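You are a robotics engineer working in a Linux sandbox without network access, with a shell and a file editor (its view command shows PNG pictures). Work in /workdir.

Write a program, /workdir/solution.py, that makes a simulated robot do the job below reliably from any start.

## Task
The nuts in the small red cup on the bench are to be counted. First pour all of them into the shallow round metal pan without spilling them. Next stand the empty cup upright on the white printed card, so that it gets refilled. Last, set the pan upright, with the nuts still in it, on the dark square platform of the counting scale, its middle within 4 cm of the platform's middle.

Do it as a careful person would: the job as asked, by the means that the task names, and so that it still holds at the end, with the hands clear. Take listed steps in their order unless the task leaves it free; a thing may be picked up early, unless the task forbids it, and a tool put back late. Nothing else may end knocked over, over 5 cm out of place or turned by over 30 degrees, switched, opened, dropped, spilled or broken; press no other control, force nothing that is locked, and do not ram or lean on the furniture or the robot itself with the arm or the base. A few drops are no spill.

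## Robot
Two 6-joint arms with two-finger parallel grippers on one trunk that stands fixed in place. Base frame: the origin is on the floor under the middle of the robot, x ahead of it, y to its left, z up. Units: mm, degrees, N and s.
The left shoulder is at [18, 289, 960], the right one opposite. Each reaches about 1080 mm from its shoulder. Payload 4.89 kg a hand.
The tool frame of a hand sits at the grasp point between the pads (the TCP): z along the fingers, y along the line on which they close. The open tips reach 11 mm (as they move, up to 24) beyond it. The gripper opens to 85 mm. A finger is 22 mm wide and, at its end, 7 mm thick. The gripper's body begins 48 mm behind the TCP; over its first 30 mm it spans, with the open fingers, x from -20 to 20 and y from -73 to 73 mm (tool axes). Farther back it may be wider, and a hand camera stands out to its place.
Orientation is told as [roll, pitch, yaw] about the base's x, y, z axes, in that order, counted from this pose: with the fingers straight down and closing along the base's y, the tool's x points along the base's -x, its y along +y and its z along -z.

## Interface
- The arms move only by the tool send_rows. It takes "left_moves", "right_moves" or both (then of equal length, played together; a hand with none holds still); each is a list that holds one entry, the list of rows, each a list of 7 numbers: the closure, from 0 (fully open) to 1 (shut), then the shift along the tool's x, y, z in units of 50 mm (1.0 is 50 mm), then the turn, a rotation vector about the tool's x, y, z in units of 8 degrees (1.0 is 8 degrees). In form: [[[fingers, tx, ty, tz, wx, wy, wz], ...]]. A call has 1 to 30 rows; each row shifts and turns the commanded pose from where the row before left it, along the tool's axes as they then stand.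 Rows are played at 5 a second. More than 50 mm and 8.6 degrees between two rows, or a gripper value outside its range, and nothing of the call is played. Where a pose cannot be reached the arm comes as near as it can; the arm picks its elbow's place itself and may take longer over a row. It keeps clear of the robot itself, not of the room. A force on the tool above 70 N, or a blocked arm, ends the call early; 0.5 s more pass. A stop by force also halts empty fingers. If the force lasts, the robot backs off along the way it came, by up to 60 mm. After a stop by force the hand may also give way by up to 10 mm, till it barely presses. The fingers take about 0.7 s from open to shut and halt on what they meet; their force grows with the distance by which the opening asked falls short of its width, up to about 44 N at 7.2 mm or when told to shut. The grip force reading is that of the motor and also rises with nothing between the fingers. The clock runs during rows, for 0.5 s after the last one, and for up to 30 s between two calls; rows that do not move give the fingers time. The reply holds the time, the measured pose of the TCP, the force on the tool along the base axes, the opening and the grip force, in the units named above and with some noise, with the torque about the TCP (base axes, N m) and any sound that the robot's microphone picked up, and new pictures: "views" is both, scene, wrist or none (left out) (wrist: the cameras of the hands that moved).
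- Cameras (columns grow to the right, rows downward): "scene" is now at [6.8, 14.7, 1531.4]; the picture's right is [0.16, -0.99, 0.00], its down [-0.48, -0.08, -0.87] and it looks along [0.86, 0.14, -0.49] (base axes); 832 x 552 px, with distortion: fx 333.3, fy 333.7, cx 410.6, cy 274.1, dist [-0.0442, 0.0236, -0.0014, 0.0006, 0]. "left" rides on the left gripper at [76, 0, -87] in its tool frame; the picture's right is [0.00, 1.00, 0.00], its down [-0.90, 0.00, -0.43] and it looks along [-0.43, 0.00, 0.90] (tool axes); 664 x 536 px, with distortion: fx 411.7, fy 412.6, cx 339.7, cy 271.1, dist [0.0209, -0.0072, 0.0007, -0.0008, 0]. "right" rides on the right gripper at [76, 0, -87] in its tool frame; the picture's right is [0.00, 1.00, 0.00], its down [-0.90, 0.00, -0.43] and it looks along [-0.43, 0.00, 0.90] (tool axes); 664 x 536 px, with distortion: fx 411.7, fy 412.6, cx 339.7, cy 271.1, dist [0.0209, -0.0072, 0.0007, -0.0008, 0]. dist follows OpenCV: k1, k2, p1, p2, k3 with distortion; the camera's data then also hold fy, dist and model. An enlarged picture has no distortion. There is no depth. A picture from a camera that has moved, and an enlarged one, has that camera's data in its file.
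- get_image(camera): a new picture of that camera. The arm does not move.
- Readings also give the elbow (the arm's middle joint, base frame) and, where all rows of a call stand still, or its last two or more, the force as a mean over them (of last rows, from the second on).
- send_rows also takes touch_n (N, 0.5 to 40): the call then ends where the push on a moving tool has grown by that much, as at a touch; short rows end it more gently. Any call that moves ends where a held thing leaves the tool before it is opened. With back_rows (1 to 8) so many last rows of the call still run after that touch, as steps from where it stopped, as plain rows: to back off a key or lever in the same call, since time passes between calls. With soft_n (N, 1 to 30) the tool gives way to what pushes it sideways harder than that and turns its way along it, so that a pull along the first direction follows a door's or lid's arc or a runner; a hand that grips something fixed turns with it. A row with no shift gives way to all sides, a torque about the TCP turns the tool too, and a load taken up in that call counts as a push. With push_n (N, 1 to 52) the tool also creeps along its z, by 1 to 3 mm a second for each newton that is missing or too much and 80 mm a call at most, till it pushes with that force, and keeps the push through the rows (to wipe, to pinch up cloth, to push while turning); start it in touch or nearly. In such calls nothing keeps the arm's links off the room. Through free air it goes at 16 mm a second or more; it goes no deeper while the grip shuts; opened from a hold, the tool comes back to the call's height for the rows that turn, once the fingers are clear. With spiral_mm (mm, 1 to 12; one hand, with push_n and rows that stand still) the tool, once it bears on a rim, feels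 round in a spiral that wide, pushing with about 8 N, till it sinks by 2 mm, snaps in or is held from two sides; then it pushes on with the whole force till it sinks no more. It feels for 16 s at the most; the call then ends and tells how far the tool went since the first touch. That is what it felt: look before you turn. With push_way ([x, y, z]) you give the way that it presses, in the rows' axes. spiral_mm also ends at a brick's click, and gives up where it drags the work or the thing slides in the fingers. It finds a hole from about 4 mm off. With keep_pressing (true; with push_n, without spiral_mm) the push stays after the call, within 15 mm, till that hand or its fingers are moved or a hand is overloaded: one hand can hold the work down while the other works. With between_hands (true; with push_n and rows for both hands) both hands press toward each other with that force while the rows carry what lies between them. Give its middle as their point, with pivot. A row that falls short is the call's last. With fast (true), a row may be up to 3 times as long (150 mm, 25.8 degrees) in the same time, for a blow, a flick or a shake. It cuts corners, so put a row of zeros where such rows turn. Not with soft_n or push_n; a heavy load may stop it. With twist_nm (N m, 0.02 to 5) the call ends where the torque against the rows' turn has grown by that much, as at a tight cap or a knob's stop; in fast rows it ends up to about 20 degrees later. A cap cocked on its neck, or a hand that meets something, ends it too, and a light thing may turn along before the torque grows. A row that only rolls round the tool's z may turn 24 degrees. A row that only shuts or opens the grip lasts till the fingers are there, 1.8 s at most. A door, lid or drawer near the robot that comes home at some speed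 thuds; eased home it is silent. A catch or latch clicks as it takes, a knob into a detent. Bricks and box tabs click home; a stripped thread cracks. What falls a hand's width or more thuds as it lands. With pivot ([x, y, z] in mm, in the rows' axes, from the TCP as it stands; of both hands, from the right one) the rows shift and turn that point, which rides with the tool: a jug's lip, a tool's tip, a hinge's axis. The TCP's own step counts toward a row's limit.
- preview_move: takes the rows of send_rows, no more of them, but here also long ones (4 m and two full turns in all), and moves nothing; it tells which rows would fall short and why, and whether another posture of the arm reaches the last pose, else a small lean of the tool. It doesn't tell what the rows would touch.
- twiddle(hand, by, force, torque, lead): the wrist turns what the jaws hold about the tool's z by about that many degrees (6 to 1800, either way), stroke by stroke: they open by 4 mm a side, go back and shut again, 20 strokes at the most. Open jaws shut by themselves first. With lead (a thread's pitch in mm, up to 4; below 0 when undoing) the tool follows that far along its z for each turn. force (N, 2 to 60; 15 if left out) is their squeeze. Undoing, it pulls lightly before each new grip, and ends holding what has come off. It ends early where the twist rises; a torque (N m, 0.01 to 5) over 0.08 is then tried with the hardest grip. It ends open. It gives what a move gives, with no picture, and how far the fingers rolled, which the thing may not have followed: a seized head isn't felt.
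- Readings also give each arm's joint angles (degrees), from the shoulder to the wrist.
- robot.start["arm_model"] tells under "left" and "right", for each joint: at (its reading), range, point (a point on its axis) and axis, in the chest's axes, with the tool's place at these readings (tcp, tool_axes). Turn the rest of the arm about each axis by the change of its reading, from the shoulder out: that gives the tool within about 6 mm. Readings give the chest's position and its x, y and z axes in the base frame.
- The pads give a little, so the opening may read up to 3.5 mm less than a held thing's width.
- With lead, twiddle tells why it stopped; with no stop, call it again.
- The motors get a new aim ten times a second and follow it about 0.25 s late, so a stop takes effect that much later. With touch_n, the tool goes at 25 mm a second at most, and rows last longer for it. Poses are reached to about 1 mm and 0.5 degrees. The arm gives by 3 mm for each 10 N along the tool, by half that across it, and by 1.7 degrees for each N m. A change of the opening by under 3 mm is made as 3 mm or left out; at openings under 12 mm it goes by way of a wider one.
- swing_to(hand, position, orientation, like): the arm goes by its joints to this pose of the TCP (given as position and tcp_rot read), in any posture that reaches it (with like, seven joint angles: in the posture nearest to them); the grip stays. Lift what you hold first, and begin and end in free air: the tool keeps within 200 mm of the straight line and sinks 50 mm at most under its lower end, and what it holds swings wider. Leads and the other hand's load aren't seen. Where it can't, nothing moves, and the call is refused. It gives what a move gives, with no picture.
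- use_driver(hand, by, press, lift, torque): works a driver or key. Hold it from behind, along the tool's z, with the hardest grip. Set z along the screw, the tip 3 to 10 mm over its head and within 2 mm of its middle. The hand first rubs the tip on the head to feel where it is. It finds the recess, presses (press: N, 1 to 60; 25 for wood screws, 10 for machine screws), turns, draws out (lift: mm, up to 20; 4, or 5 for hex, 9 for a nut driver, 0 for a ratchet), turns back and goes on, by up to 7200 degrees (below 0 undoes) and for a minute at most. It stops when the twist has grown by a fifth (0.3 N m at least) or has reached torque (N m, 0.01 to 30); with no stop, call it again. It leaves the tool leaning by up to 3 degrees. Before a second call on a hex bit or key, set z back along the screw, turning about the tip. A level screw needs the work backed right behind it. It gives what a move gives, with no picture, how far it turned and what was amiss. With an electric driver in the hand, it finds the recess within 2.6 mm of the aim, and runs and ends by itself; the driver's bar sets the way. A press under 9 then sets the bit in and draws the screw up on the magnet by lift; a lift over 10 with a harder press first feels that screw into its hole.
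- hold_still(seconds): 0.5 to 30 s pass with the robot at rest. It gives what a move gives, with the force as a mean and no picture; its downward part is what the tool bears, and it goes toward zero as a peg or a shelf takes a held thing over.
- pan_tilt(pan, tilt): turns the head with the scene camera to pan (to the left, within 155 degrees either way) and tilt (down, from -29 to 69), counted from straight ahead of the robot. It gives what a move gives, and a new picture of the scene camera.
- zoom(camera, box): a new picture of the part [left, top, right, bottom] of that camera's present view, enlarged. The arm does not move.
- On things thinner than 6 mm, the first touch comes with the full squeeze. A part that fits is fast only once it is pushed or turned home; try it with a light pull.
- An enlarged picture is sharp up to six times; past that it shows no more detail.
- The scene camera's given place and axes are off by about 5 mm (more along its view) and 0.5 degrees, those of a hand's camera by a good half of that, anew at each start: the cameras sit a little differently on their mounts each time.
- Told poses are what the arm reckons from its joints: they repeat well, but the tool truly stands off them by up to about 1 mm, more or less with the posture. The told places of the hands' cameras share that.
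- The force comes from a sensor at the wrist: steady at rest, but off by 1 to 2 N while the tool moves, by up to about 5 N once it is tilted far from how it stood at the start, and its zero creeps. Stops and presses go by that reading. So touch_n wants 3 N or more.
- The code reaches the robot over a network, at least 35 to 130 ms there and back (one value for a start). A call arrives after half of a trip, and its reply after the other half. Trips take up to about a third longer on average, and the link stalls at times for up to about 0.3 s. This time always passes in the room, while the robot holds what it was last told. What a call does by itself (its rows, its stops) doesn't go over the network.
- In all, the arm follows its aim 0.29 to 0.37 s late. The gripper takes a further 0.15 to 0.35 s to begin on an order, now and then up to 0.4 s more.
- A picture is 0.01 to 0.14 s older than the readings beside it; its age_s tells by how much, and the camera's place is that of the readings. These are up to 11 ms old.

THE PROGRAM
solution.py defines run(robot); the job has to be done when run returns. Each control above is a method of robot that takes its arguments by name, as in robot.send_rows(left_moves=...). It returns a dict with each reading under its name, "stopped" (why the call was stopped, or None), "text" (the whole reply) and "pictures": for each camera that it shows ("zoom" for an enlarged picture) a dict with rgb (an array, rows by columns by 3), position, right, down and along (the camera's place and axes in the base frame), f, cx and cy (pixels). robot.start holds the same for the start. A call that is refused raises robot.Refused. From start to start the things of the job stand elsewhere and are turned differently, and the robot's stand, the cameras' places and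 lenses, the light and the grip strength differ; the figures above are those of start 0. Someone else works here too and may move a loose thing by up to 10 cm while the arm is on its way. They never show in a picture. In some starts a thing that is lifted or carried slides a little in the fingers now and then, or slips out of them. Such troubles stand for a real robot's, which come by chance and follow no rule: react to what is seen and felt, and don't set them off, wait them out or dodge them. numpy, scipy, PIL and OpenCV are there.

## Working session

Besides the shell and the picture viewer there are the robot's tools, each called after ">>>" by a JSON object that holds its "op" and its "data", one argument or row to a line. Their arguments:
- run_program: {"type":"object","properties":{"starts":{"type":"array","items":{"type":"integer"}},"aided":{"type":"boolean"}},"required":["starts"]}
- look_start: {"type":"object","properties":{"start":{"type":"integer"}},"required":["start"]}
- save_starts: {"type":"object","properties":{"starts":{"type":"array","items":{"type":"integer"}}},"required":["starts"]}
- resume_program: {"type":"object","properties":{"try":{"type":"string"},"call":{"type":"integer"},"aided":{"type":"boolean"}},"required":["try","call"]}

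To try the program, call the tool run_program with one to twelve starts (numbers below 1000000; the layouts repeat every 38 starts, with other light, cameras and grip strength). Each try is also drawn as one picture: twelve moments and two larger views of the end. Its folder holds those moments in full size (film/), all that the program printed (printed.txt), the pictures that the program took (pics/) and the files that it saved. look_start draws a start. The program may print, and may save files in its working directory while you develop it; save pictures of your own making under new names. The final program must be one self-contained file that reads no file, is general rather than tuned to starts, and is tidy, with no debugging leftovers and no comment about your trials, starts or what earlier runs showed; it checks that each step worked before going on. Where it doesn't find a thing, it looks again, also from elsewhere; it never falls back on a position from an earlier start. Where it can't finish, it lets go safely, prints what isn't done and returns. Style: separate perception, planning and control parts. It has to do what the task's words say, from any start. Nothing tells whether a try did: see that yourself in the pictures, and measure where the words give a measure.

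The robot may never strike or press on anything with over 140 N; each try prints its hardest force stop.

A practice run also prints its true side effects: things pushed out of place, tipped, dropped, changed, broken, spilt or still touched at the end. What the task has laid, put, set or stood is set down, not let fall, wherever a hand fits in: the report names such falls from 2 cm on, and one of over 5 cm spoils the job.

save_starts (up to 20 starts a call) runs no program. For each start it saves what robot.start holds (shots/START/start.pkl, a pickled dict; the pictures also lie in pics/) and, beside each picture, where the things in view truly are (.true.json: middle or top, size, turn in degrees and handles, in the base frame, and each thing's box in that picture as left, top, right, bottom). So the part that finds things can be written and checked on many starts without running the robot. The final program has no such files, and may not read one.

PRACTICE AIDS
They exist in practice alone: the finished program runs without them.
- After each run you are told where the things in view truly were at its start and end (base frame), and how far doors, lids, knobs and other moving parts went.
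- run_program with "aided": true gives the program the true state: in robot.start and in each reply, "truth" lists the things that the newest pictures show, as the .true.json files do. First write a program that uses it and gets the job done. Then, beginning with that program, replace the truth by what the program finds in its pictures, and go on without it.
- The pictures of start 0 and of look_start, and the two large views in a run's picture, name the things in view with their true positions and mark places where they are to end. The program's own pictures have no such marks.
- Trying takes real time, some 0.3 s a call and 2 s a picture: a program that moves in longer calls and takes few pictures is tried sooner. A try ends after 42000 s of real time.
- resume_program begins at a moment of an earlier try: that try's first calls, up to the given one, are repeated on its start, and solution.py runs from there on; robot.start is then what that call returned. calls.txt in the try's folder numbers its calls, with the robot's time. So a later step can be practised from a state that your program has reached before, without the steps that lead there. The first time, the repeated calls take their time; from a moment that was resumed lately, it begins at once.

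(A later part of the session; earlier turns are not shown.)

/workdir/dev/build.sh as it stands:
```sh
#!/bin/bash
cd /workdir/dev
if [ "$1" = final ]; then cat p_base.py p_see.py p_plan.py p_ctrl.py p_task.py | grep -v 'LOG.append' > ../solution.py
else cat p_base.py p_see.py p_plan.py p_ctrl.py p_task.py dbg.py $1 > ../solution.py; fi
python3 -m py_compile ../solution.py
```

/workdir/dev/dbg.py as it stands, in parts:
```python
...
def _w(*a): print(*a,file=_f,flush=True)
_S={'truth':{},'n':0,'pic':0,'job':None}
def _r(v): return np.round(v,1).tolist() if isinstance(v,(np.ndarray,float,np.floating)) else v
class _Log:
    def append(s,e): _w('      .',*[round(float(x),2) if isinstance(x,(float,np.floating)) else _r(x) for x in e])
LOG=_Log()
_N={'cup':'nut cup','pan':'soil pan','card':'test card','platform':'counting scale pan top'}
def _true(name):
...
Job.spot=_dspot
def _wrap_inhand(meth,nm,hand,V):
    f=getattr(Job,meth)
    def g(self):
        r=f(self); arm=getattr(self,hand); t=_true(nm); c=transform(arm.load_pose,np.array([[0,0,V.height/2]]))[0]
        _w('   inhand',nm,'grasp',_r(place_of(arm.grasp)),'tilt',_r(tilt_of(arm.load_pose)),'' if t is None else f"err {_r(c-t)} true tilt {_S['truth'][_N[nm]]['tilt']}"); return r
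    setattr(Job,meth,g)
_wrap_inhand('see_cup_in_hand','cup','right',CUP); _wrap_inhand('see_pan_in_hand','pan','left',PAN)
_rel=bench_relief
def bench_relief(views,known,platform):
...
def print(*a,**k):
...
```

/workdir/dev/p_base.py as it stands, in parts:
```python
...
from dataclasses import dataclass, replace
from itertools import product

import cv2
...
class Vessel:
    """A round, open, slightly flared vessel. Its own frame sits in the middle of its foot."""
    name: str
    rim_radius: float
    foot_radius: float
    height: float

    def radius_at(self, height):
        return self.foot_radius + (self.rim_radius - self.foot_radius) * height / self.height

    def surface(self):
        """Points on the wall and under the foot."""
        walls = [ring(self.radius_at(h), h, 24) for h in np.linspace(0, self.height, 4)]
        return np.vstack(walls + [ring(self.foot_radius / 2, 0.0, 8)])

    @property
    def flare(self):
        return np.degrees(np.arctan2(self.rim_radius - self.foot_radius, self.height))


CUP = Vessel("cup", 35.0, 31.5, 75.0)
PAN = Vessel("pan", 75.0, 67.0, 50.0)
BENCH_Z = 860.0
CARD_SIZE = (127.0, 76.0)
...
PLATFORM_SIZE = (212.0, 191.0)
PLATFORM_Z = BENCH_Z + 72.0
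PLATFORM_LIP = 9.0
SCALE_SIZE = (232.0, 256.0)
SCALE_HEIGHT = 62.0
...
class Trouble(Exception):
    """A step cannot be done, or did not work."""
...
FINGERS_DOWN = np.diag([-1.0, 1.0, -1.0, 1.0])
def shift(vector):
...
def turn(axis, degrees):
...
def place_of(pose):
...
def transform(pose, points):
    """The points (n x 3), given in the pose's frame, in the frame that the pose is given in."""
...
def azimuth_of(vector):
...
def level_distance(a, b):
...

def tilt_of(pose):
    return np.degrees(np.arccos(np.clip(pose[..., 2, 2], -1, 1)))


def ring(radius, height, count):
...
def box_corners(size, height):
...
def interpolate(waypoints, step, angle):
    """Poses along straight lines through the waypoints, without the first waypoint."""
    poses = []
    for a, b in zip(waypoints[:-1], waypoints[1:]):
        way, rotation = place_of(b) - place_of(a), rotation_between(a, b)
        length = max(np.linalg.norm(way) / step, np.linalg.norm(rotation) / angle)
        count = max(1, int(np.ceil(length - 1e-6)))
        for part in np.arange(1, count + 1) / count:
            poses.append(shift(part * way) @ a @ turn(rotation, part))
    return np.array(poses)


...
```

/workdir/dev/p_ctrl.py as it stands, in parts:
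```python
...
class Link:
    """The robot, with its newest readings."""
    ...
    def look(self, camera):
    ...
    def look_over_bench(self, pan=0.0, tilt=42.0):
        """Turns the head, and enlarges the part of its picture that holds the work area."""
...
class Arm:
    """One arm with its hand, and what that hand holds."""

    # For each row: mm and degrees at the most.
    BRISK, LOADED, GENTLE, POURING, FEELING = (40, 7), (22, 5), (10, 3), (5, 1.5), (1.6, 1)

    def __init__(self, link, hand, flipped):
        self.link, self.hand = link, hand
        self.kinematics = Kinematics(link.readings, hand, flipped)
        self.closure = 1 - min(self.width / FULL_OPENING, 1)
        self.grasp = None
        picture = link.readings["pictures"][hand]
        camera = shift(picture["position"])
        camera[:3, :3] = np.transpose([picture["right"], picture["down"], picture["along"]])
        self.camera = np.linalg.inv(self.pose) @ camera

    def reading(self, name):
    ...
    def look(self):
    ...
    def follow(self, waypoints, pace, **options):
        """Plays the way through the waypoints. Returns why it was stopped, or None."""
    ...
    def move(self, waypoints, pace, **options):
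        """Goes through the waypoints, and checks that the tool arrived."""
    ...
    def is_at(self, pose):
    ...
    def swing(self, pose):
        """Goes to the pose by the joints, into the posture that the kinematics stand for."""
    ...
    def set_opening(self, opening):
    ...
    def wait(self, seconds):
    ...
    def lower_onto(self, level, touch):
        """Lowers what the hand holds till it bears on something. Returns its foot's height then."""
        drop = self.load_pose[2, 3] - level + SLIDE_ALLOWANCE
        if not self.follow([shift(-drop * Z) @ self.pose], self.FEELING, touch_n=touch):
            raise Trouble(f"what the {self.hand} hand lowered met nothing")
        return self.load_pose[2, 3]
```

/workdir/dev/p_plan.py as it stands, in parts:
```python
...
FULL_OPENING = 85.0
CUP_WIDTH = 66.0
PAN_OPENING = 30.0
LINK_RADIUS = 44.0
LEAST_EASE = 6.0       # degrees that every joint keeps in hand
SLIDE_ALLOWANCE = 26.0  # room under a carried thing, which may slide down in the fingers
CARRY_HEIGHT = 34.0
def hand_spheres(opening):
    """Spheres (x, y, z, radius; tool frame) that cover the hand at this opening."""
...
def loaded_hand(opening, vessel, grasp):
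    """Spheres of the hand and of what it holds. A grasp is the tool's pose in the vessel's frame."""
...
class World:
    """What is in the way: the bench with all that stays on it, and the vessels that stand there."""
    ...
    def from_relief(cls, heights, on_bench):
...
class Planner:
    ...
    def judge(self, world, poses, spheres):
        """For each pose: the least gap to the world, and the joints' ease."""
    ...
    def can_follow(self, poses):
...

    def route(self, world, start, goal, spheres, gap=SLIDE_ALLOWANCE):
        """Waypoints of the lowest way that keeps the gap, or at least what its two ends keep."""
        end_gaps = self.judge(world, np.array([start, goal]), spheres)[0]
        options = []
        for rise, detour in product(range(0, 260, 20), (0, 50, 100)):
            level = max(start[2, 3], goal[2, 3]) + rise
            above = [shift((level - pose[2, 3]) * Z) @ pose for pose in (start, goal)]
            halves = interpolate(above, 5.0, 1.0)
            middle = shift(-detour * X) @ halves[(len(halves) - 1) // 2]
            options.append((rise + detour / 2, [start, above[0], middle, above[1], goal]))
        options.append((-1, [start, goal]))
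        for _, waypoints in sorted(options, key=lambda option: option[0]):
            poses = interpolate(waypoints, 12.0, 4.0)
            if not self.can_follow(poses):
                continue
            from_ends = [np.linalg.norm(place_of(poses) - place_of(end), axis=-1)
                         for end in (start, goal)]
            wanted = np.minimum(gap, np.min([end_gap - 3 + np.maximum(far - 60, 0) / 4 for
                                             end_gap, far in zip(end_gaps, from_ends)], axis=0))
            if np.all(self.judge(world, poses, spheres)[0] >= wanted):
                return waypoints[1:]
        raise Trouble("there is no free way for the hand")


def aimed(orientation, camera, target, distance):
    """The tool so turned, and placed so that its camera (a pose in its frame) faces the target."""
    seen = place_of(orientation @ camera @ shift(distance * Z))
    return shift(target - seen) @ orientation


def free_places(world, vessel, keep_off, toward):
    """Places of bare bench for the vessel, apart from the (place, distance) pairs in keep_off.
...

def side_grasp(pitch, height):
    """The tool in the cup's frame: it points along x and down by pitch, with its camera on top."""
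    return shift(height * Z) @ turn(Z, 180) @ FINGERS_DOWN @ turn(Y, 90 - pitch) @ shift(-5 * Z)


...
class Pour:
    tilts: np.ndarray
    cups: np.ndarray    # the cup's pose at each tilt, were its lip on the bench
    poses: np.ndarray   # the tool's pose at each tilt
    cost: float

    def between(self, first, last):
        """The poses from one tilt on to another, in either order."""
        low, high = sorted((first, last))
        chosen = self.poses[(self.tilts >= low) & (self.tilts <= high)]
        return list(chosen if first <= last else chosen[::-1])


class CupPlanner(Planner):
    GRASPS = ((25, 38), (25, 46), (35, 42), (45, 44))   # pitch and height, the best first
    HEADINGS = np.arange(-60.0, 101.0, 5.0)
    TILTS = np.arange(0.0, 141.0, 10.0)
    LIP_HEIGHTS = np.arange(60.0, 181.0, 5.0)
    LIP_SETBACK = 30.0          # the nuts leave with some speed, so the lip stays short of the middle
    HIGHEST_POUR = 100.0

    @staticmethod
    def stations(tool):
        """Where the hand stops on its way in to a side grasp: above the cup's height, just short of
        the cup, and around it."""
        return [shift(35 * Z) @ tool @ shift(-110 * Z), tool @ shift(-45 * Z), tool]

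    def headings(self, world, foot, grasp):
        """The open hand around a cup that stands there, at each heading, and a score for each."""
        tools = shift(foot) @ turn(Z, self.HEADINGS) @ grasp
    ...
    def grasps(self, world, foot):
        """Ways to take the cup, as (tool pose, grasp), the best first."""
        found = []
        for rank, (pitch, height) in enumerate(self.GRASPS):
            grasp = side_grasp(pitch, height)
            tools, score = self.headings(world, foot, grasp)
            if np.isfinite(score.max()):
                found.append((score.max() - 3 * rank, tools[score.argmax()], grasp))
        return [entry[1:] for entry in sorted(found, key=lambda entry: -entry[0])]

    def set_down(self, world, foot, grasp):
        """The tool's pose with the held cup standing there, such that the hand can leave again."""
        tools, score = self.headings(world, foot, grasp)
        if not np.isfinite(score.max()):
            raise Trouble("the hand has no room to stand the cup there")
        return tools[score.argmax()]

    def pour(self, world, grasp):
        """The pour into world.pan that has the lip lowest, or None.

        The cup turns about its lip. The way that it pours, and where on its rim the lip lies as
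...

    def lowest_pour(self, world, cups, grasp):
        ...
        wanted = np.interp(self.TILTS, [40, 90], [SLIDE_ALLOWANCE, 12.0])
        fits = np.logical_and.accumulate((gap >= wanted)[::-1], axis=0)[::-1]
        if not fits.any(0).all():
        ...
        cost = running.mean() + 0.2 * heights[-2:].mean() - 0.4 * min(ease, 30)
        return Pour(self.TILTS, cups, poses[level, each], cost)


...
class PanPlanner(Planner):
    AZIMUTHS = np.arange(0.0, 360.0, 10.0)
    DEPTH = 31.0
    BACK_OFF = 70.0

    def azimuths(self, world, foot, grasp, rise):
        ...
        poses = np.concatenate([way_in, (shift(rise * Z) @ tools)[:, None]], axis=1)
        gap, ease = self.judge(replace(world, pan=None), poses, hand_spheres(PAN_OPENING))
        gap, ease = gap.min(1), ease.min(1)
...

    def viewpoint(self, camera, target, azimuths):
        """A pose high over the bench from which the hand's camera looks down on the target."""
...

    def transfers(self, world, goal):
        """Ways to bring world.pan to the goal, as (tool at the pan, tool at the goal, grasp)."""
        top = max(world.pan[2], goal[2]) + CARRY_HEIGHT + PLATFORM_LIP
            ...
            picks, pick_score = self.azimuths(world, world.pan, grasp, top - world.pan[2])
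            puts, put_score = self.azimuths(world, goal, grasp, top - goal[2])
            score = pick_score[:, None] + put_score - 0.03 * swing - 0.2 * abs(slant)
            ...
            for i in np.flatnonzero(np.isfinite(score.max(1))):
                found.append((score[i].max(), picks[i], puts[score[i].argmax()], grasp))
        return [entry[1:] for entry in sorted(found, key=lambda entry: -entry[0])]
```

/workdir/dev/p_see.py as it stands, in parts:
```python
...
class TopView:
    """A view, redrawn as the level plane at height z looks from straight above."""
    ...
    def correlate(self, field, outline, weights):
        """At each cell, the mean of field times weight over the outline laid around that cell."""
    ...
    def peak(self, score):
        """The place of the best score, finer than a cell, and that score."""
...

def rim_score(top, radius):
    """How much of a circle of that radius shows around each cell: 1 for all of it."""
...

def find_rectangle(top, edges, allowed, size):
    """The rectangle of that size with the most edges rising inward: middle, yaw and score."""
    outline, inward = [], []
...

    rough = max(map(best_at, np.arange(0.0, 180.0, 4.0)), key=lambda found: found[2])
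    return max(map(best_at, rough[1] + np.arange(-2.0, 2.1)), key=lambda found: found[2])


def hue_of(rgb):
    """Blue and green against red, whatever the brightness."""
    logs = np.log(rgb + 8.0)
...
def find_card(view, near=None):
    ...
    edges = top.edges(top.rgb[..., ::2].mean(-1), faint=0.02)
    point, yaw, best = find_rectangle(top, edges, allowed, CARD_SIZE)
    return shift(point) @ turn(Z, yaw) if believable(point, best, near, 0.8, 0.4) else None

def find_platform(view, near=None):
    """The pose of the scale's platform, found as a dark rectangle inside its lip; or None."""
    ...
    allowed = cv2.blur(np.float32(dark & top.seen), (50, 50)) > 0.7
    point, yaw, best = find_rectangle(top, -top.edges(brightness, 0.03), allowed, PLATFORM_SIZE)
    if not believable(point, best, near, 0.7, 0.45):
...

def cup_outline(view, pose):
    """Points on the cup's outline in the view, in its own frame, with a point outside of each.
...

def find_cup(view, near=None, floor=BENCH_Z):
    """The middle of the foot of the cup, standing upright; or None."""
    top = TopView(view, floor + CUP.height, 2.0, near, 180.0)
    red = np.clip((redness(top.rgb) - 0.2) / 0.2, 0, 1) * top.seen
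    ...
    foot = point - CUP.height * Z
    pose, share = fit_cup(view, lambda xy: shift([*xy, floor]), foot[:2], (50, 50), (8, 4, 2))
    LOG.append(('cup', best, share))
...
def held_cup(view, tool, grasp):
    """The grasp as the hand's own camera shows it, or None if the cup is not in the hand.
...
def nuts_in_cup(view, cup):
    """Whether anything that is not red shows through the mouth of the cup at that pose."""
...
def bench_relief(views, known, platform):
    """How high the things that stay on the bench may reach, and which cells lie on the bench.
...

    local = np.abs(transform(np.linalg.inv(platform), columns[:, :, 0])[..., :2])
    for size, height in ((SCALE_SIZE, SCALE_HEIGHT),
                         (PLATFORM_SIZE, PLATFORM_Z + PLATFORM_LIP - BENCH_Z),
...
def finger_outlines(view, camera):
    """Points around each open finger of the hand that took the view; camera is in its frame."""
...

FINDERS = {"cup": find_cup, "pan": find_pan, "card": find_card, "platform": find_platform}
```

View /workdir/dev/m.png

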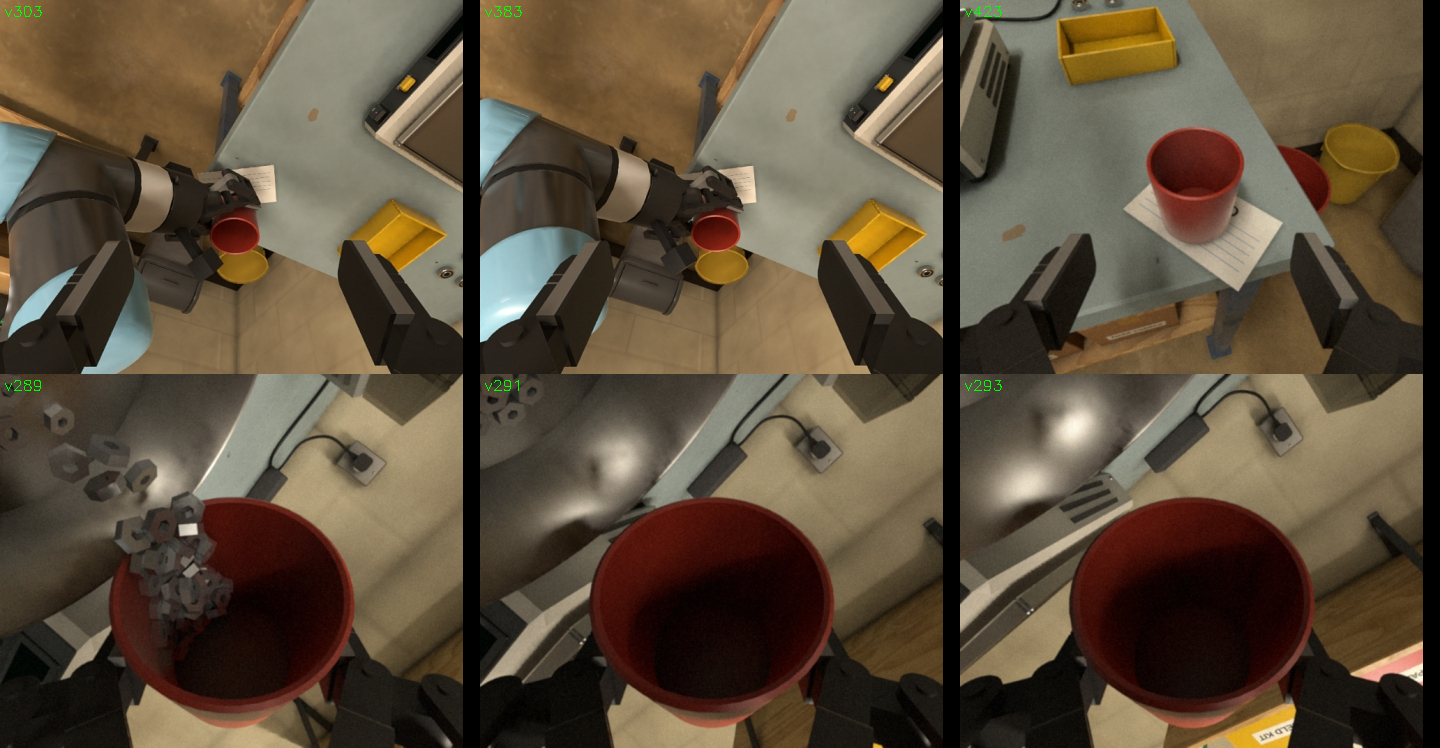

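```bash
cd /workdir/dev && python3 - <<'EOF'
import re
def sub(f,a,b):
    s=open(f).read(); assert s.count(a)==1,(f,a[:60],s.count(a)); open(f,'w').write(s.replace(a,b))
def between(f,a,b,new):
    s=open(f).read(); i=s.index(a); j=s.index(b,i); open(f,'w').write(s[:i]+new+s[j:])

sub('p_base.py','''    height: float

''','''    height: float
    grip_widths: tuple  # the least and the greatest opening of a hand that holds it

''')
sub('p_base.py','35.0, 31.5, 75.0)','35.0, 31.5, 75.0, (57.0, 72.0))')
sub('p_base.py','75.0, 67.0, 50.0)','75.0, 67.0, 50.0, (1.2, 6.0))')
sub('p_base.py','''def tilt_of(pose):''','''def at_height(place, z):
    return np.array([place[0], place[1], z])


def offsets_in(pose, points):
    """How far the points lie from the pose's origin along its x and its y."""
    return np.abs((points - place_of(pose)) @ pose[:3, :2])


def tilt_of(pose):''')

between('p_see.py','def rim_score(','def find_rectangle(','''def circle_score(top, radius):
    """How much of a circle of about that radius shows around each cell: 1 for all of it."""
    edges = top.edges(top.rgb.mean(-1), faint=0.015)**2
    normals = ring(1.0, 0.0, 180)
    weights = (normals[:, 0] + 1j * normals[:, 1])**2
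    return np.max([top.correlate(edges, normals * (radius + change), weights)
                   for change in (-2.0, -0.5, 1.0)], axis=0)


def believable(top, best_within, near, sure, likely):
    """The best match, or None. A clear one counts anywhere, a partly hidden one only where the
    thing is expected. best_within gives a match and its score for a mask of cells."""
    match, best = best_within(np.ones_like(top.seen))
    LOG.append((sure, best))
    if best >= sure:
        return match
    if near is None:
        return None
    match, local = best_within(level_distance(top.points, near) < 15.0)
    LOG.append(('local', local))
    return match if local >= max(likely, 0.75 * best) else None


def floor_under_pan(places, platform):
    """The height at which a pan would stand at these places: on bench, platform or its lip."""
    if platform is None:
        return np.full(places.shape[:-1], BENCH_Z)
    inside = (np.divide(PLATFORM_SIZE, 2) - offsets_in(platform, places)).min(-1)
    return np.select([inside > PAN.foot_radius - 2, inside > -10],
                     [PLATFORM_Z, PLATFORM_Z + PLATFORM_LIP], BENCH_Z)


def find_pan(view, near=None, platform=None):
    """The middle of the pan's foot, found by the circles of its rim and its foot; or None."""
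    top = TopView(view, BENCH_Z, 1.5, near, 220.0)
    floors = floor_under_pan(top.points, platform)
    score = np.zeros(floors.shape)
    for floor in np.unique(floors):
        rim, foot = (circle_score(TopView(view, floor + height, 1.5, near, 220.0), radius)
                     for height, radius in ((PAN.height, PAN.rim_radius), (1.0, PAN.foot_radius)))
        score += (floors == floor) * (0.6 * rim + 0.4 * ndimage.maximum_filter(foot, 3))
    point = believable(top, lambda mask: top.peak(score * mask), near, 0.66, 0.4)
    return None if point is None else at_height(point, floor_under_pan(point, platform))


''')
sub('p_see.py','with the most edges rising inward: middle, yaw and score.','with the most edges rising inward: its pose and score.')
between('p_see.py','    rough = max(map(best_at','def hue_of','''    rough = max(map(best_at, np.arange(0.0, 180.0, 4.0)), key=lambda found: found[2])
    point, yaw, best = max(map(best_at, rough[1] + np.arange(-2.0, 2.1)), key=lambda found: found[2])
    return shift(point) @ turn(Z, yaw), best


''')
between('p_see.py','    point, yaw, best = find_rectangle(top, edges, allowed, CARD_SIZE)','def find_platform','''    return believable(top, lambda mask: find_rectangle(top, edges, allowed & mask, CARD_SIZE),
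                      near, 0.8, 0.35)


''')
between('p_see.py','    point, yaw, best = find_rectangle(top, -top.edges','def cup_outline','''    edges = -top.edges(brightness, faint=0.03)
    pose = believable(top, lambda mask: find_rectangle(top, edges, allowed & mask, PLATFORM_SIZE),
                      near, 0.7, 0.45)
    return None if pose is None else shift(-PLATFORM_LIP * Z) @ pose


''')
sub('p_see.py','def find_cup(view, near=None, floor=BENCH_Z):\n    """The middle of the foot of the cup, standing upright; or None."""\n    top = TopView(view, floor + CUP.height','def find_cup(view, near=None):\n    """The middle of the foot of the cup, standing upright on the bench; or None."""\n    top = TopView(view, BENCH_Z + CUP.height')
sub('p_see.py','shift([*xy, floor])','shift([*xy, BENCH_Z])')
sub('p_see.py','''    local = np.abs(transform(np.linalg.inv(platform), columns[:, :, 0])[..., :2])
''','''    local = offsets_in(platform, columns[:, :, 0])
''')
sub('p_see.py','''

FINDERS = {"cup": find_cup, "pan": find_pan, "card": find_card, "platform": find_platform}
''','')

between('p_plan.py','    def route(self','def aimed(','''    def route(self, world, start, goal, spheres, low=False):
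        """Waypoints of a way that keeps clear of the world, by at least what its two ends keep.

        A low way follows the bench and rises only over what it must, so that a fall stays short.
        """
        line = np.array([start, *interpolate([start, goal], 11.0, 2.5)])
        bow = np.sin(np.linspace(0, np.pi, len(line)))[:, None]
        if low:
            line[:, 2, 3] = min(start[2, 3], goal[2, 3])
        ends = np.array([start, goal])
        end_gaps = self.judge(world, ends, spheres)[0]
        rises, steps = np.arange(0.0, 260.0, 5.0), np.arange(len(line))
        options = []
        for detour in (0.0, 50.0, 100.0):
            poses = shift(rises[:, None] * Z)[:, None] @ shift(-detour * bow * X) @ line
            from_ends = np.linalg.norm(place_of(poses)[..., None, :] - place_of(ends), axis=-1)
            wanted = (end_gaps - 3 + np.maximum(from_ends - 60, 0) / 4).min(-1)
            gaps = self.judge(world, poses, spheres)[0]
            fits = free_from_above(gaps >= np.minimum(wanted, SLIDE_ALLOWANCE))
            if not fits[-1].all():
                continue
            level = (fits.argmax(0) - 4 * np.abs(steps[:, None] - steps)).max(1)
            way = poses[level, steps]
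            if self.can_follow(way):
                waypoints = [*way[:-1:2], way[-1], goal] if detour or low or level.any() else [goal]
                options.append((rises[level].max() + 1.5 * detour, waypoints))
                if not level.any():
                    break
        if not options:
            raise Trouble("there is no free way for the hand")
        return min(options, key=lambda option: option[0])[1]


def free_from_above(fits):
    """For poses at rising heights (first axis): whether each one fits, and all above it."""
    return np.logical_and.accumulate(fits[::-1], axis=0)[::-1]


''')
sub('p_plan.py','fits = np.logical_and.accumulate((gap >= wanted)[::-1], axis=0)[::-1]','fits = free_from_above(gap >= wanted)')
sub('p_plan.py','''        tools, score = self.headings(world, foot, grasp)
        if not np.isfinite(score.max()):
            raise Trouble("the hand has no room to stand the cup there")
        return tools[score.argmax()]
''','''        raised = shift(max(self.LOWEST_GRASP - grasp[2, 3], 0) * Z)
        tools, score = self.headings(world, foot, raised @ grasp)
        if not np.isfinite(score.max()):
            raise Trouble("the hand has no room to stand the cup there")
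        return np.linalg.inv(raised) @ tools[score.argmax()]
''')
sub('p_plan.py','    HIGHEST_POUR = 100.0\n','    HIGHEST_POUR = 100.0\n    LOWEST_GRASP = 26.0\n')
sub('p_plan.py','    DEPTH = 31.0\n','    DEPTH = 38.0\n')

sub('p_ctrl.py','''    def __init__(self, link, hand, flipped):
        self.link, self.hand = link, hand
''','''    def __init__(self, link, hand, flipped, vessel):
        self.link, self.hand, self.vessel = link, hand, vessel
''')
sub('p_ctrl.py','"""One arm with its hand, and what that hand holds."""','"""One arm with its hand, and its grasp on the vessel that it is in charge of."""')
sub('p_ctrl.py','''    @property
    def load_pose(self):''','''    @property
    def grips(self):
        """Whether the opening is that of a hand that holds its vessel."""
        return self.vessel.grip_widths[0] < self.width < self.vessel.grip_widths[1]

    @property
    def load_pose(self):''')
sub('p_ctrl.py','''till it bears on something. Returns its foot's height then."""''','''till it bears on something."""''')
sub('p_ctrl.py','''        return self.load_pose[2, 3]
''','')
sub('p_ctrl.py','''        count = max(1''','''        count = max(1''') if False else None
EOF
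cat > p_task.py <<'EOF'


# =================================================================================================
# The job
# =================================================================================================

class Job:
    LEFT_REST = shift([430.0, 430.0, 1250.0]) @ FINGERS_DOWN
    RIGHT_ASIDE = shift([430.0, -430.0, 1250.0]) @ FINGERS_DOWN
    RIGHT_REST = shift([560.0, -440.0, 1130.0]) @ turn(Z, 25) @ side_grasp(30, 0)
    TRIES = 5

    def __init__(self, robot):
        self.link = Link(robot)
        self.left = Arm(self.link, "left", flipped=False, vessel=PAN)
        self.right = Arm(self.link, "right", flipped=True, vessel=CUP)
        self.pan_planner = PanPlanner(self.left.kinematics)
        self.cup_planner = CupPlanner(self.right.kinematics)
        self.world = self.card = self.platform = None
        self.last_seen = {}     # where each thing's middle was last known to be
        self.bad_pinches = []   # azimuths around the pan at which its wall could not be pinched
        self.poured = False

    def run(self):
        steps = [("find the things", self.survey),
                 ("pour the nuts into the pan", self.pour_nuts),
                 ("stand the cup on the card", self.stand_cup_on_card),
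                 ("set the pan on the scale", self.set_pan_on_scale)]
        for number, (name, step) in enumerate(steps):
            if not self.persist(name, step):
                print("Not done:", "; ".join(name for name, _ in steps[number:]))
                return
        print("Done: the nuts are in the pan, the cup is on the card, the pan is on the scale.")

    def persist(self, name, step):
        """Does a step. After any trouble the hands are freed, and it begins anew by looking."""
        for _ in range(self.TRIES):
            try:
                step()
                return True
            except Trouble as trouble:
                print(f"Trying to {name}: {trouble}.")
                self.free_hands()
        return False

    # ---- Looking --------------------------------------------------------------------------------

    def survey(self):
        """Finds the four things with the head, measures them with the hands, and maps the rest."""
        self.left.move([self.LEFT_REST], Arm.BRISK)
        if self.right.reading("joint angles")[5] > 0:
            self.right.move([self.RIGHT_ASIDE], Arm.BRISK)
        overview = self.link.look_over_bench()
        self.right.swing(self.RIGHT_REST)
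        rough = {name: self.spot(name, overview) for name in ("cup", "pan", "card", "platform")}
        for name, place in rough.items():
            if place is None:
                self.search(name)

        views = [overview]
        for name, azimuths in (("platform", (-35, -25, -50)), ("pan", (-60, -45, -30))):
            views.append(self.watch(self.last_seen[name], azimuths))
            if self.spot(name, views[-1]) is None:
                self.search(name)
        if rough["platform"] is not None:
            overview.position += self.last_seen["platform"] - rough["platform"]
        views.append(self.right.look())
        for name in ("cup", "card"):
            self.spot(name, overview)
        self.spot("card", views[-1])

        things = [self.last_seen["cup"] + CUP.surface(), self.last_seen["pan"] + PAN.surface(),
                  transform(self.card, box_corners(CARD_SIZE, 0.0)),
                  transform(self.platform, np.vstack([
                      box_corners(PLATFORM_SIZE, PLATFORM_LIP),
                      box_corners(SCALE_SIZE, SCALE_HEIGHT) + (BENCH_Z - PLATFORM_Z) * Z]))]
        known = [things] + [things + finger_outlines(view, arm.camera) for view, arm in
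                            zip(views[1:], (self.left, self.left, self.right))]
        self.world = replace(World.from_relief(*bench_relief(views, known, self.platform)),
                             cup=self.last_seen["cup"], pan=self.last_seen["pan"])

    def spot(self, name, view, anywhere=False):
        """Looks for a thing in the view and notes where it is. Returns its middle, or None."""
        finder = {"cup": find_cup, "pan": partial(find_pan, platform=self.platform),
                  "card": find_card, "platform": find_platform}[name]
        found = finder(view, None if anywhere else self.last_seen.get(name))
        if found is None:
            return None
        if name in ("card", "platform"):
            setattr(self, name, found)
            found = place_of(found)
        self.note(name, found)
        return found

    def note(self, name, place):
        self.last_seen[name] = place
        if self.world is not None and name in ("cup", "pan"):
            self.world = replace(self.world, **{name: place})

    def watch(self, target, azimuths=(-60, -70, -50, -40)):
        """Brings the left hand's camera to bear on the target, and takes a picture."""
        pose = self.pan_planner.viewpoint(self.left.camera, target, azimuths)
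        if np.linalg.norm(place_of(pose) - place_of(self.left.pose)) > 30:
            self.travel(self.left, pose)
        return self.left.look()

    def locate(self, name):
        """Where the thing is now: seen by the left hand where it last was, or searched for."""
        found = self.spot(name, self.watch(self.last_seen[name]))
        return self.search(name) if found is None else found

    def search(self, name):
        """Looks for a thing from other sides, with the head and with the left hand."""
        def views():
            self.travel(self.right, self.RIGHT_REST)
            if name in self.last_seen:
                yield self.watch(self.last_seen[name], (-20, -35, -50)), False
            self.travel(self.left, self.LEFT_REST)
            for pan in (0.0, -20.0, 20.0):
                yield self.link.look_over_bench(pan), True
            for y in (300.0, 50.0, -200.0, -350.0):
                yield self.watch(np.array([740.0, y, BENCH_Z]), (-30, -50, -70)), True

        for view, anywhere in views():
            found = self.spot(name, view, anywhere)
            if found is not None:
                closer = self.spot(name, self.watch(found, (-35, -50, -65))) if anywhere else None
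                return found if closer is None else closer
        raise Trouble(f"the {name} is nowhere in sight")

    def see_in_hand(self, arm):
        """Measures how the vessel sits in the fingers now. Returns the picture."""
        if not arm.grips:
            self.note(arm.vessel.name, at_height(place_of(arm.load_pose), BENCH_Z))
            arm.grasp = None
            raise Trouble(f"the {arm.vessel.name} has slipped out of the fingers")
        view = arm.look()
        seen = (held_pan if arm is self.left else held_cup)(view, arm.pose, arm.grasp)
        if seen is not None:
            arm.grasp = seen
        return view

    # ---- Moving, with either vessel -------------------------------------------------------------

    def planner_of(self, arm):
        return self.pan_planner if arm is self.left else self.cup_planner

    def route(self, arm, goal):
        if self.world is None:
            return [goal]
        if arm.grasp is None:
            return self.planner_of(arm).route(self.world, arm.pose, goal, hand_spheres(arm.width))
        spheres = loaded_hand(arm.width, arm.vessel, arm.grasp)
        return self.planner_of(arm).route(self.world, arm.pose, goal, spheres, low=True)

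    def travel(self, arm, goal):
        """Takes the hand, and what it holds, to the goal by a free way."""
        if not arm.is_at(goal):
            arm.move(self.route(arm, goal), Arm.BRISK if arm.grasp is None else Arm.LOADED)

    def lift(self, arm, grasp):
        """Lifts the vessel that the fingers have closed on, and checks that it came along."""
        arm.grasp = grasp
        self.world = replace(self.world, **{arm.vessel.name: None})
        arm.move([shift(CARRY_HEIGHT * Z) @ arm.pose], Arm.GENTLE)
        self.check_grasp(arm)

    def check_grasp(self, arm):
        """Measures the grasp, and gives it up if it is no longer a safe one."""
        self.see_in_hand(arm)
        least, greatest = self.planner_of(arm).SAFE_GRASP_HEIGHTS
        if not least < arm.grasp[2, 3] < greatest or tilt_of(arm.load_pose) > 14:
            raise Trouble(f"the {arm.vessel.name} has slid in the fingers")

    def carry(self, arm, pose):
        """Brings the held vessel to the pose. The grasp is checked before the way leads upward."""
        way = self.route(arm, pose @ arm.grasp)
        level = list(takewhile(lambda tool: tool[2, 3] < arm.pose[2, 3] + 10, way))
        if 2 < len(level) < len(way):
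            arm.move(level, Arm.LOADED)
            self.check_grasp(arm)
        self.travel(arm, pose @ arm.grasp)
        self.see_in_hand(arm)

    def set_down(self, arm, foot):
        """Lowers the vessel, held over that place, till it stands; lets go and draws back."""
        name = arm.vessel.name
        height = np.clip(arm.load_pose[2, 3] - foot[2], 6.0, CARRY_HEIGHT)
        heading = azimuth_of(arm.load_pose[:3, 0])
        arm.move([shift(foot + height * Z) @ turn(Z, heading) @ arm.grasp], Arm.GENTLE)
        for _ in range(3):
            arm.lower_onto(foot[2], touch=4.5 if arm is self.left else 3.5)
            self.see_in_hand(arm)
            if arm.load_pose[2, 3] < foot[2] + 12:
                break
        else:
            arm.move([shift(CARRY_HEIGHT * Z) @ arm.pose], Arm.GENTLE)
            raise Trouble(f"something is in the way under the {name}")
        self.note(name, at_height(place_of(arm.load_pose), foot[2]))
        self.let_go(arm)

    def let_go(self, arm):
        planner = self.planner_of(arm)
        arm.set_opening(planner.OPENING)
        arm.grasp = None
        arm.move(planner.stations(arm.pose)[-2::-1], Arm.GENTLE)

    def put_back(self, arm):
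        """Sets the held vessel down on the nearest place that is free for it."""
        self.see_in_hand(arm)
        here = place_of(arm.load_pose)
        if self.poured and arm is self.left and level_distance(here, place_of(self.platform)) < 90:
            places = [place_of(self.platform)]
        else:
            other, place = (CUP, self.world.cup) if arm is self.left else (PAN, self.world.pan)
            taken = [(place, other.rim_radius + arm.vessel.rim_radius + 10)]
            places = free_places(self.world, arm.vessel, taken, here)[:300:2]
        for foot in places:
            if level_distance(foot, here) < 15:
                return self.set_down(arm, at_height(here, foot[2]))
            pose = self.planner_of(arm).standing(self.world, foot, arm.grasp, arm.load_pose)
            if pose is not None:
                self.travel(arm, shift(CARRY_HEIGHT * Z) @ pose @ arm.grasp)
                return self.set_down(arm, foot)
        raise Trouble(f"there is no free place for the {arm.vessel.name}")

    def free_hands(self):
        """Sets down whatever is held, and draws hands that are low over the bench back and up."""
        for arm in (self.right, self.left):
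            for _ in range(3):
                try:
                    if arm.grasp is not None:
                        self.put_back(arm)
                    elif arm.pose[2, 3] < BENCH_Z + 110:
                        self.let_go(arm)
                    break
                except Trouble as trouble:
                    print(f"Freeing the {arm.hand} hand: {trouble}.")

    # ---- The cup --------------------------------------------------------------------------------

    def take_cup(self):
        """Grasps the cup from the side, looking again at each stop on the way in, and lifts it."""
        arm = self.right
        arm.set_opening(FULL_OPENING)
        for _ in range(self.TRIES):
            tool, grasp = self.plan_cup_grasp()
            tool = self.approach(arm, tool)
            if tool is not None:
                break
        else:
            raise Trouble("the cup does not stay in one place")
        arm.move([tool], Arm.GENTLE, touch_n=10)
        seen = held_cup(arm.look(), arm.pose, grasp)
        if seen is None or level_distance(place_of(seen), place_of(grasp)) > 9:
            raise Trouble("the cup is not between the fingers")
        arm.set_opening(0.0)
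        if not arm.grips:
            raise Trouble("the fingers did not close on the cup")
        self.lift(arm, grasp)

    def approach(self, arm, tool):
        """Goes to the last stop before the grasp, looking for the vessel at each stop.

        Returns the grasping pose as corrected by those looks, or None if the vessel is elsewhere.
        """
        name, stations = arm.vessel.name, self.planner_of(arm).stations
        self.travel(arm, stations(tool)[0])
        for number in range(len(stations(tool)) - 1):
            if number:
                arm.move([stations(tool)[number]], Arm.GENTLE, touch_n=10)
            expected = self.last_seen[name]
            seen = self.spot(name, arm.look())
            if seen is None or np.linalg.norm(seen - expected) > 12:
                arm.move(stations(tool)[:1], Arm.GENTLE)
                if seen is None:
                    self.search(name)
                return None
            tool = shift(seen - expected) @ tool
        return tool

    def plan_cup_grasp(self):
        """The best grasp from which the rest of the cup's errand can be done."""
        for tool, grasp in self.cup_planner.grasps(self.world, self.world.cup):
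            if self.poured or self.cup_planner.pour(replace(self.world, cup=None), grasp):
                return tool, grasp
        raise Trouble("the hand has no room to take the cup for pouring")

    def pour_nuts(self):
        arm = self.right
        self.locate("pan")
        if self.spot("cup", self.left.look()) is None and self.spot("cup", arm.look()) is None:
            self.search("cup")
        grasp = side_grasp(*CupPlanner.GRASPS[0])
        if self.cup_planner.pour(replace(self.world, cup=None), grasp) is None:
            self.travel(arm, self.RIGHT_REST)
            self.bring_pan_nearer(grasp)
            self.locate("pan")
        self.take_cup()

        for _ in range(self.TRIES):
            pan = self.locate("pan")
            pour = self.cup_planner.pour(self.world, arm.grasp)
            if pour is None:
                raise Trouble("the pan is out of reach for pouring")
            self.carry(arm, pour.poses[0] @ np.linalg.inv(arm.grasp))
            if self.pan_is_still_at(pan) and self.tip_cup(pour, pan):
                break
        else:
            raise Trouble("the pan does not stay in one place")
        if nuts_in_cup(self.see_in_hand(arm), arm.load_pose):
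            raise Trouble("there are still nuts in the cup")
        self.poured = True

    def pan_is_still_at(self, place):
        seen = find_pan(self.left.look(), place)
        return seen is not None and level_distance(seen, place) < 8

    def tip_cup(self, pour, pan):
        """Tips the cup in stages and turns it back up. False if the pan was moved meanwhile."""
        arm = self.right
        tilt = 0.0
        try:
            for next_tilt in (40.0, 70.0, 90.0, 100.0, 110.0, 120.0, 140.0):
                if np.linalg.norm(place_of(arm.grasp) - place_of(pour.grasp)) > 4:
                    refitted = self.cup_planner.lowest_pour(self.world, pour.cups, arm.grasp)
                    if refitted is None:
                        raise Trouble("the cup has slid in the fingers")
                    pour = refitted
                    arm.move(pour.between(tilt, tilt), Arm.POURING)
                tilt, poses = next_tilt, pour.between(tilt, next_tilt)[1:]
                arm.move(poses, Arm.POURING if tilt > 70 else Arm.GENTLE)
                if 90 < tilt <= 120:
                    arm.wait(0.5)
                view = self.see_in_hand(arm)
                if tilt <= 90 and not self.pan_is_still_at(pan):
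                    return False
            for _ in range(3):
                if not nuts_in_cup(view, arm.load_pose):
                    break
                arm.move([shift(6 * Z) @ arm.pose, arm.pose] * 4, Arm.GENTLE)
                view = self.see_in_hand(arm)
            return True
        finally:
            if arm.grasp is not None:
                reached = 10 * np.floor(tilt_of(arm.load_pose) / 10 + 0.2)
                arm.move(pour.between(max(min(reached, tilt), 0), 0), Arm.LOADED)

    def stand_cup_on_card(self):
        arm = self.right
        if arm.grasp is None:
            self.locate("cup")
            if self.cup_is_on_card(self.left.look()):
                return
            self.travel(self.left, self.LEFT_REST)
            self.take_cup()
        for _ in range(self.TRIES):
            card = self.last_seen["card"]
            self.hover_cup(card)
            if level_distance(self.locate("card"), card) < 12:
                break
            self.travel(self.left, self.LEFT_REST)
        else:
            raise Trouble("the card does not stay in one place")
        if level_distance(place_of(arm.load_pose), card) > 20:
            self.travel(self.left, self.LEFT_REST)
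            self.hover_cup(card)
        self.set_down(arm, self.last_seen["card"])
        if not self.cup_is_on_card(arm.look()) and not self.cup_is_on_card(self.watch(card)):
            raise Trouble("the cup does not stand on the card")

    def hover_cup(self, foot):
        arm = self.right
        pose = self.cup_planner.standing(self.world, foot, arm.grasp, arm.load_pose)
        if pose is None:
            raise Trouble("the hand has no room to stand the cup there")
        self.carry(arm, shift(CARRY_HEIGHT * Z) @ pose)

    def cup_is_on_card(self, view):
        cup, card = (self.spot(name, view) for name in ("cup", "card"))
        if cup is None or card is None:
            return False
        LOG.append(('oncard', offsets_in(self.card, cup)))
        return np.all(offsets_in(self.card, cup) < np.divide(CARD_SIZE, 2) - CUP.foot_radius + 6)

    # ---- The pan --------------------------------------------------------------------------------

    def bring_pan_nearer(self, grasp):
        """Moves the empty pan to a free place where the right hand can pour into it."""
        taken = [(self.world.cup, PAN.rim_radius + CUP.rim_radius + 60),
                 (self.last_seen["card"], PAN.rim_radius + 130)]
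        toward = 0.75 * self.world.pan + 0.25 * self.right.kinematics.base
        for foot in free_places(self.world, PAN, taken, toward)[:120:3]:
            world = replace(self.world, pan=foot)
            if (self.cup_planner.pour(replace(world, cup=None), grasp)
                    and self.cup_planner.grasps(world, world.cup)
                    and self.pan_planner.transfers(self.world, foot)):
                self.move_pan(foot, CARRY_HEIGHT)
                return
        raise Trouble("there is no place for the pan within the right hand's reach")

    def move_pan(self, goal, clearance):
        arm = self.left
        heading = self.take_pan(goal)
        self.carry(arm, shift(goal + clearance * Z) @ turn(Z, heading))
        self.set_down(arm, goal)

    def plan_pan_transfer(self, goal):
        for pick, heading, grasp in self.pan_planner.transfers(self.world, goal):
            azimuth = azimuth_of(place_of(pick) - self.world.pan)
            if all(abs((azimuth - bad + 180) % 360 - 180) > 35 for bad in self.bad_pinches[-2:]):
                return pick, heading, grasp
        raise Trouble("the left hand has no room to take the pan there")

    def take_pan(self, goal):
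        """Pinches the pan's wall and lifts it a little. Returns its heading for the goal."""
        arm = self.left
        arm.set_opening(PanPlanner.OPENING)
        for _ in range(self.TRIES):
            tool, heading, grasp = self.plan_pan_transfer(goal)
            tool = self.approach(arm, tool)
            if tool is not None:
                break
        else:
            raise Trouble("the pan does not stay in one place")

        pan = tool @ np.linalg.inv(grasp)
        self.bad_pinches.append(azimuth_of(place_of(tool) - place_of(pan)))
        arm.move([tool @ shift(-50 * Z)], Arm.GENTLE)
        if arm.follow([tool], Arm.POURING, touch_n=6):
            arm.move([arm.pose @ shift(-4 * Z)], Arm.POURING)
        for _ in range(2):
            if np.linalg.norm(place_of(arm.pose) - place_of(tool)) > 11:
                break
            arm.set_opening(0.0)
            if arm.grips:
                self.bad_pinches.pop()
                self.lift(arm, np.linalg.inv(pan) @ arm.pose)
                return heading
            arm.set_opening(PanPlanner.OPENING)
            arm.move([arm.pose @ shift(-8 * Z)], Arm.POURING)
        raise Trouble("the fingers did not get to the pan's bare wall")

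    def set_pan_on_scale(self):
        self.travel(self.right, self.RIGHT_REST)
        self.locate("pan")
        if not self.pan_is_on_platform():
            if self.last_seen["pan"][2] < PLATFORM_Z:
                self.locate("platform")
            self.move_pan(self.last_seen["platform"], CARRY_HEIGHT)
            self.locate("pan")
            if not self.pan_is_on_platform():
                raise Trouble("the pan does not stand in the middle of the platform")
        self.travel(self.left, self.LEFT_REST)

    def pan_is_on_platform(self):
        return level_distance(self.last_seen["pan"], self.last_seen["platform"]) < 22


def run(robot):
    Job(robot).run()
EOF
python3 - <<'EOF'
def sub(f,a,b):
    s=open(f).read(); assert s.count(a)==1,(f,a[:60],s.count(a)); open(f,'w').write(s.replace(a,b))
def between(f,a,b,new):
    s=open(f).read(); i=s.index(a); j=s.index(b,i); open(f,'w').write(s[:i]+new+s[j:])
sub('p_base.py','from itertools import product\n','from functools import partial\nfrom itertools import product, takewhile\n')
between('p_plan.py','    def set_down(self','    def pour(self','''    def standing(self, world, foot, grasp, now):
        """The held cup's pose on that place, such that the hand can leave again; or None."""
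        raised = shift(max(self.SAFE_GRASP_HEIGHTS[0] + 4 - grasp[2, 3], 0) * Z) @ grasp
        score = self.headings(world, foot, raised)[1]
        return best_heading(foot, self.HEADINGS, score, now)

''')
sub('p_plan.py','    LOWEST_GRASP = 26.0\n','    OPENING = FULL_OPENING\n    SAFE_GRASP_HEIGHTS = (22.0, 57.0)\n')
sub('p_plan.py','def side_grasp(','''def best_heading(foot, headings, score, now):
    """The upright pose on that place with the best score, and little turned from the pose now."""
    score = score - 0.02 * np.abs((headings - azimuth_of(now[:3, 0]) + 180) % 360 - 180)
    return shift(foot) @ turn(Z, headings[score.argmax()]) if np.isfinite(score.max()) else None


def side_grasp(''')
sub('p_plan.py','    cost: float\n','    grasp: np.ndarray\n    cost: float\n')
sub('p_plan.py','poses[level, each], cost)','poses[level, each], grasp, cost)')
sub('p_plan.py','PAN_OPENING = 30.0\n','')
sub('p_plan.py','hand_spheres(PAN_OPENING)','hand_spheres(self.OPENING)')
sub('p_plan.py','''    BACK_OFF = 70.0
''','''    BACK_OFF = 75.0
    OPENING = 30.0
    SAFE_GRASP_HEIGHTS = (20.0, 50.0)

    @classmethod
    def stations(cls, tool):
        """Where the hand stops on its way in to a pinch: over the wall, and astride it."""
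        return [tool @ shift(-cls.BACK_OFF * Z), tool]
''')
sub('p_plan.py','''    def viewpoint(self''','''    def standing(self, world, foot, grasp, now):
        """The held pan's pose on that place, such that the hand can leave again; or None."""
        score = self.azimuths(world, foot, grasp, CARRY_HEIGHT)[1]
        return best_heading(foot, self.AZIMUTHS, score, now)

    def viewpoint(self''')
sub('p_plan.py','as (tool at the pan, tool at the goal, grasp)."""','as (tool at the pan, heading at the goal, grasp)."""')
sub('p_plan.py','puts, put_score = self.azimuths(world, goal, grasp, top - goal[2])','put_score = self.azimuths(world, goal, grasp, top - goal[2])[1]')
sub('p_plan.py','puts[score[i].argmax()]','self.AZIMUTHS[score[i].argmax()]')
sub('p_task.py','self.move_pan(foot, CARRY_HEIGHT)','self.move_pan(foot)')
sub('p_task.py','def move_pan(self, goal, clearance):','def move_pan(self, goal):')
sub('p_task.py','goal + clearance * Z','goal + CARRY_HEIGHT * Z')
sub('p_task.py','self.move_pan(self.last_seen["platform"], CARRY_HEIGHT)','self.move_pan(self.last_seen["platform"])')
between('dbg.py','def _wrap_inhand','_rel=bench_relief','''_sih=Job.see_in_hand
def _dsih(self,arm):
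    r=_sih(self,arm); nm=arm.vessel.name; t=_true(nm); c=transform(arm.load_pose,np.array([[0,0,arm.vessel.height/2]]))[0]
    _w('   inhand',_r(place_of(arm.grasp)),'tilt',_r(tilt_of(arm.load_pose)),'' if t is None else f"err {_r(c-t)} true tilt {_S['truth'][_N[nm]]['tilt']}"); return r
Job.see_in_hand=_dsih
''')
EOF
./build.sh; cat feas2.py p_see0.py tsee.py
```

```text
import pickle,time,sys
for f in('p_base','p_see0','p_plan'): exec(open(f'/workdir/dev/{f}.py').read())
sys.path.insert(0,'/workdir/dev'); from truth import layout
st=pickle.load(open('/workdir/shots/0/start.pkl','rb'))
KR,KL=Kinematics(st,'right',True),Kinematics(st,'left',False)
print({k:np.round(v,1) for k,v in vars(KL).items() if np.ndim(v)==0}, np.round(side_grasp(25,38),2)[:3].tolist())
cp,pp=CupPlanner(KR),PanPlanner(KL)
for s in range(38):
    L=layout(s); t=time.time()
    foot=lambda p,z=BENCH_Z:np.array([p[0],p[1],z])
    w=replace(World.from_relief(*true_relief(L['scale'])),cup=foot(L['cup']),pan=foot(L['pan']))
    G=cp.grasps(w,w.cup); out=f'{s:2d} '
    if not G: print(out,'no grasp'); continue
    tool,g=G[0]; w2=replace(w,cup=None)
    out+=f"hd {azimuth_of(tool[:3,2]):3.0f} pitch {tilt_of(tool)-90:.0f} z {g[2,3]:.0f} gap {cp.judge(w2,tool[None],hand_spheres(85))[0][0]:.0f}"
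    po=cp.pour(w2,g)
    if po is None: out+=' NO POUR'
    else:
        lip=[transform(p@np.linalg.inv(g),ring(35,75,72))[:,2].min()-860 for p in po.poses]
        q=KR.solve(po.poses)[0]
        out+=f" lip {np.round(lip[8:]).astype(int).tolist()} hd {azimuth_of(po.poses[0][:3,2]):.0f} q6 {q[-1,5]:.0f} ease {KR.ease(q).min():.0f}"
    try: T=cp.set_down(w2,foot(L['card'],CARD_Z),g); out+=f" card hd {azimuth_of(T[:3,2]):.0f}"
    except Trouble: out+=' NO CARD'
    tr=pp.transfers(replace(w,cup=foot(L['card'])),L['scale'])
    if not tr: out+=' NO PAN'
    else:
        a,b,g=tr[0]; out+=f" pan az {azimuth_of(place_of(a)-w.pan):.0f}>{azimuth_of(place_of(b)-L['scale']):.0f} lean {180-tilt_of(a):.0f} ease {KL.ease(KL.solve(shift(44*Z)@b)[0]):.0f}"
    print(out,f'{time.time()-t:.1f}s')
CELL=5.0; RELIEF_TOP=250.0; LOW_RELIEF=10.0
GRID=np.stack(np.meshgrid(np.arange(*WORK_AREA[0],CELL),np.arange(*WORK_AREA[1],CELL),indexing='ij'),-1)
def true_relief(sc):
    d=GRID-sc[:2]; H=np.zeros(GRID.shape[:2])
    def box(x0,x1,y0,y1,h): H[(d[...,0]>=x0)&(d[...,0]<=x1)&(d[...,1]>=y0)&(d[...,1]<=y1)]=h
    box(-128,128,-116,116,62); box(-92,92,-102,102,82); box(-85,85,-95,95,72)
    box(-90,-30,365,455,25); box(-35,150,342,478,85); box(-10,150,350,470,140); box(40,140,-345,-195,40); box(-20,300,560,900,230)
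    return H,(d[...,0]>-290)&(d[...,1]>-400)
import pickle,time,sys
LOG=[]
for f in('p_base','p_see'): exec(open(f'/workdir/dev/{f}.py').read())
sys.path.insert(0,'/workdir/dev'); from truth import layout
for s in map(int,sys.argv[1:]):
    st=pickle.load(open(f'/workdir/shots/{s}/start.pkl','rb')); L=layout(s); out=f'{s:2d}'; t=time.time()
    for c in('scene','left','right'):
        v=View(st['pictures'][c]); out+=' |'
        for k,f in(('cup',find_cup),('pan',find_pan),('card',find_card),('scale',find_platform)):
            r=f(v); sc='/'.join(f'{100*x:.0f}' for x in LOG[-1][1:])
            if r is None: out+=f' --({sc})'; continue
            p=r if r.ndim==1 else place_of(r)
            out+=f' {level_distance(p,L[k]):.0f}({sc})'
    print(out,f'{time.time()-t:.0f}s')
```

```bash
cd /workdir/dev && python3 - <<'EOF'
def sub(f,a,b):
    s=open(f).read(); assert s.count(a)==1,(f,a[:60],s.count(a)); open(f,'w').write(s.replace(a,b))
sub('p_task.py','''            other, place = (CUP, self.world.cup) if arm is self.left else (PAN, self.world.pan)
            taken = [(place, other.rim_radius + arm.vessel.rim_radius + 10)]
''','''            other = self.last_seen["cup" if arm is self.left else "pan"]
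            taken = [(other, CUP.rim_radius + PAN.rim_radius + 10)]
''')
EOF
./build.sh; cat > st.py <<'EOF'
import sys,re,glob,os
for d in sys.argv[1:]:
    L=open(d+'/log.txt').read().split('\n')
    calls=[l for l in L if re.match(r'\d+ t=',l)]; t=[re.match(r'\d+ t=(\S+)',l)[1] for l in calls]; t=[x for x in t if x!='None']
    print('==',os.path.basename(d.rstrip('/')),len(calls),'calls',t[-1],'s')
    n=0; prev=None
    for l in L:
        m=re.match(r'(\d+) t=\S+ (\w+) \[(\w*)',l)
        if m: n=m[1]
        h=re.search(r'(left|right) n=.*inhand=\[([^\]]*)\]',l)
        if h:
            v=[float(x) for x in h[2].split(',')]
            if prev and prev[0]==h[1] and 3.5<sum((a-b)**2 for a,b in zip(v,prev[1]))**.5<150: print('  ',n,'slide',h[1],m[3],[round(a-b) for a,b in zip(v,prev[1])])
            prev=(h[1],v)
        elif m and m[2]=='send_rows': prev=None
        if l.startswith('PRINT') and 'Done:' not in l or 'MOVED' in l: print('  ',n,l[:170].replace('.0',''))
        elif m and ('sound' in l.lower() or 'heard' in l.lower()): print('  ',n,m[3],'SOUND',l[-70:])
        elif 'spot' in l and 'None' in l: print('  ',n,l.strip())
        elif 'oncard' in l and 0: print('  ',n,l.strip())
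EOF
```

```text
(no output)
```

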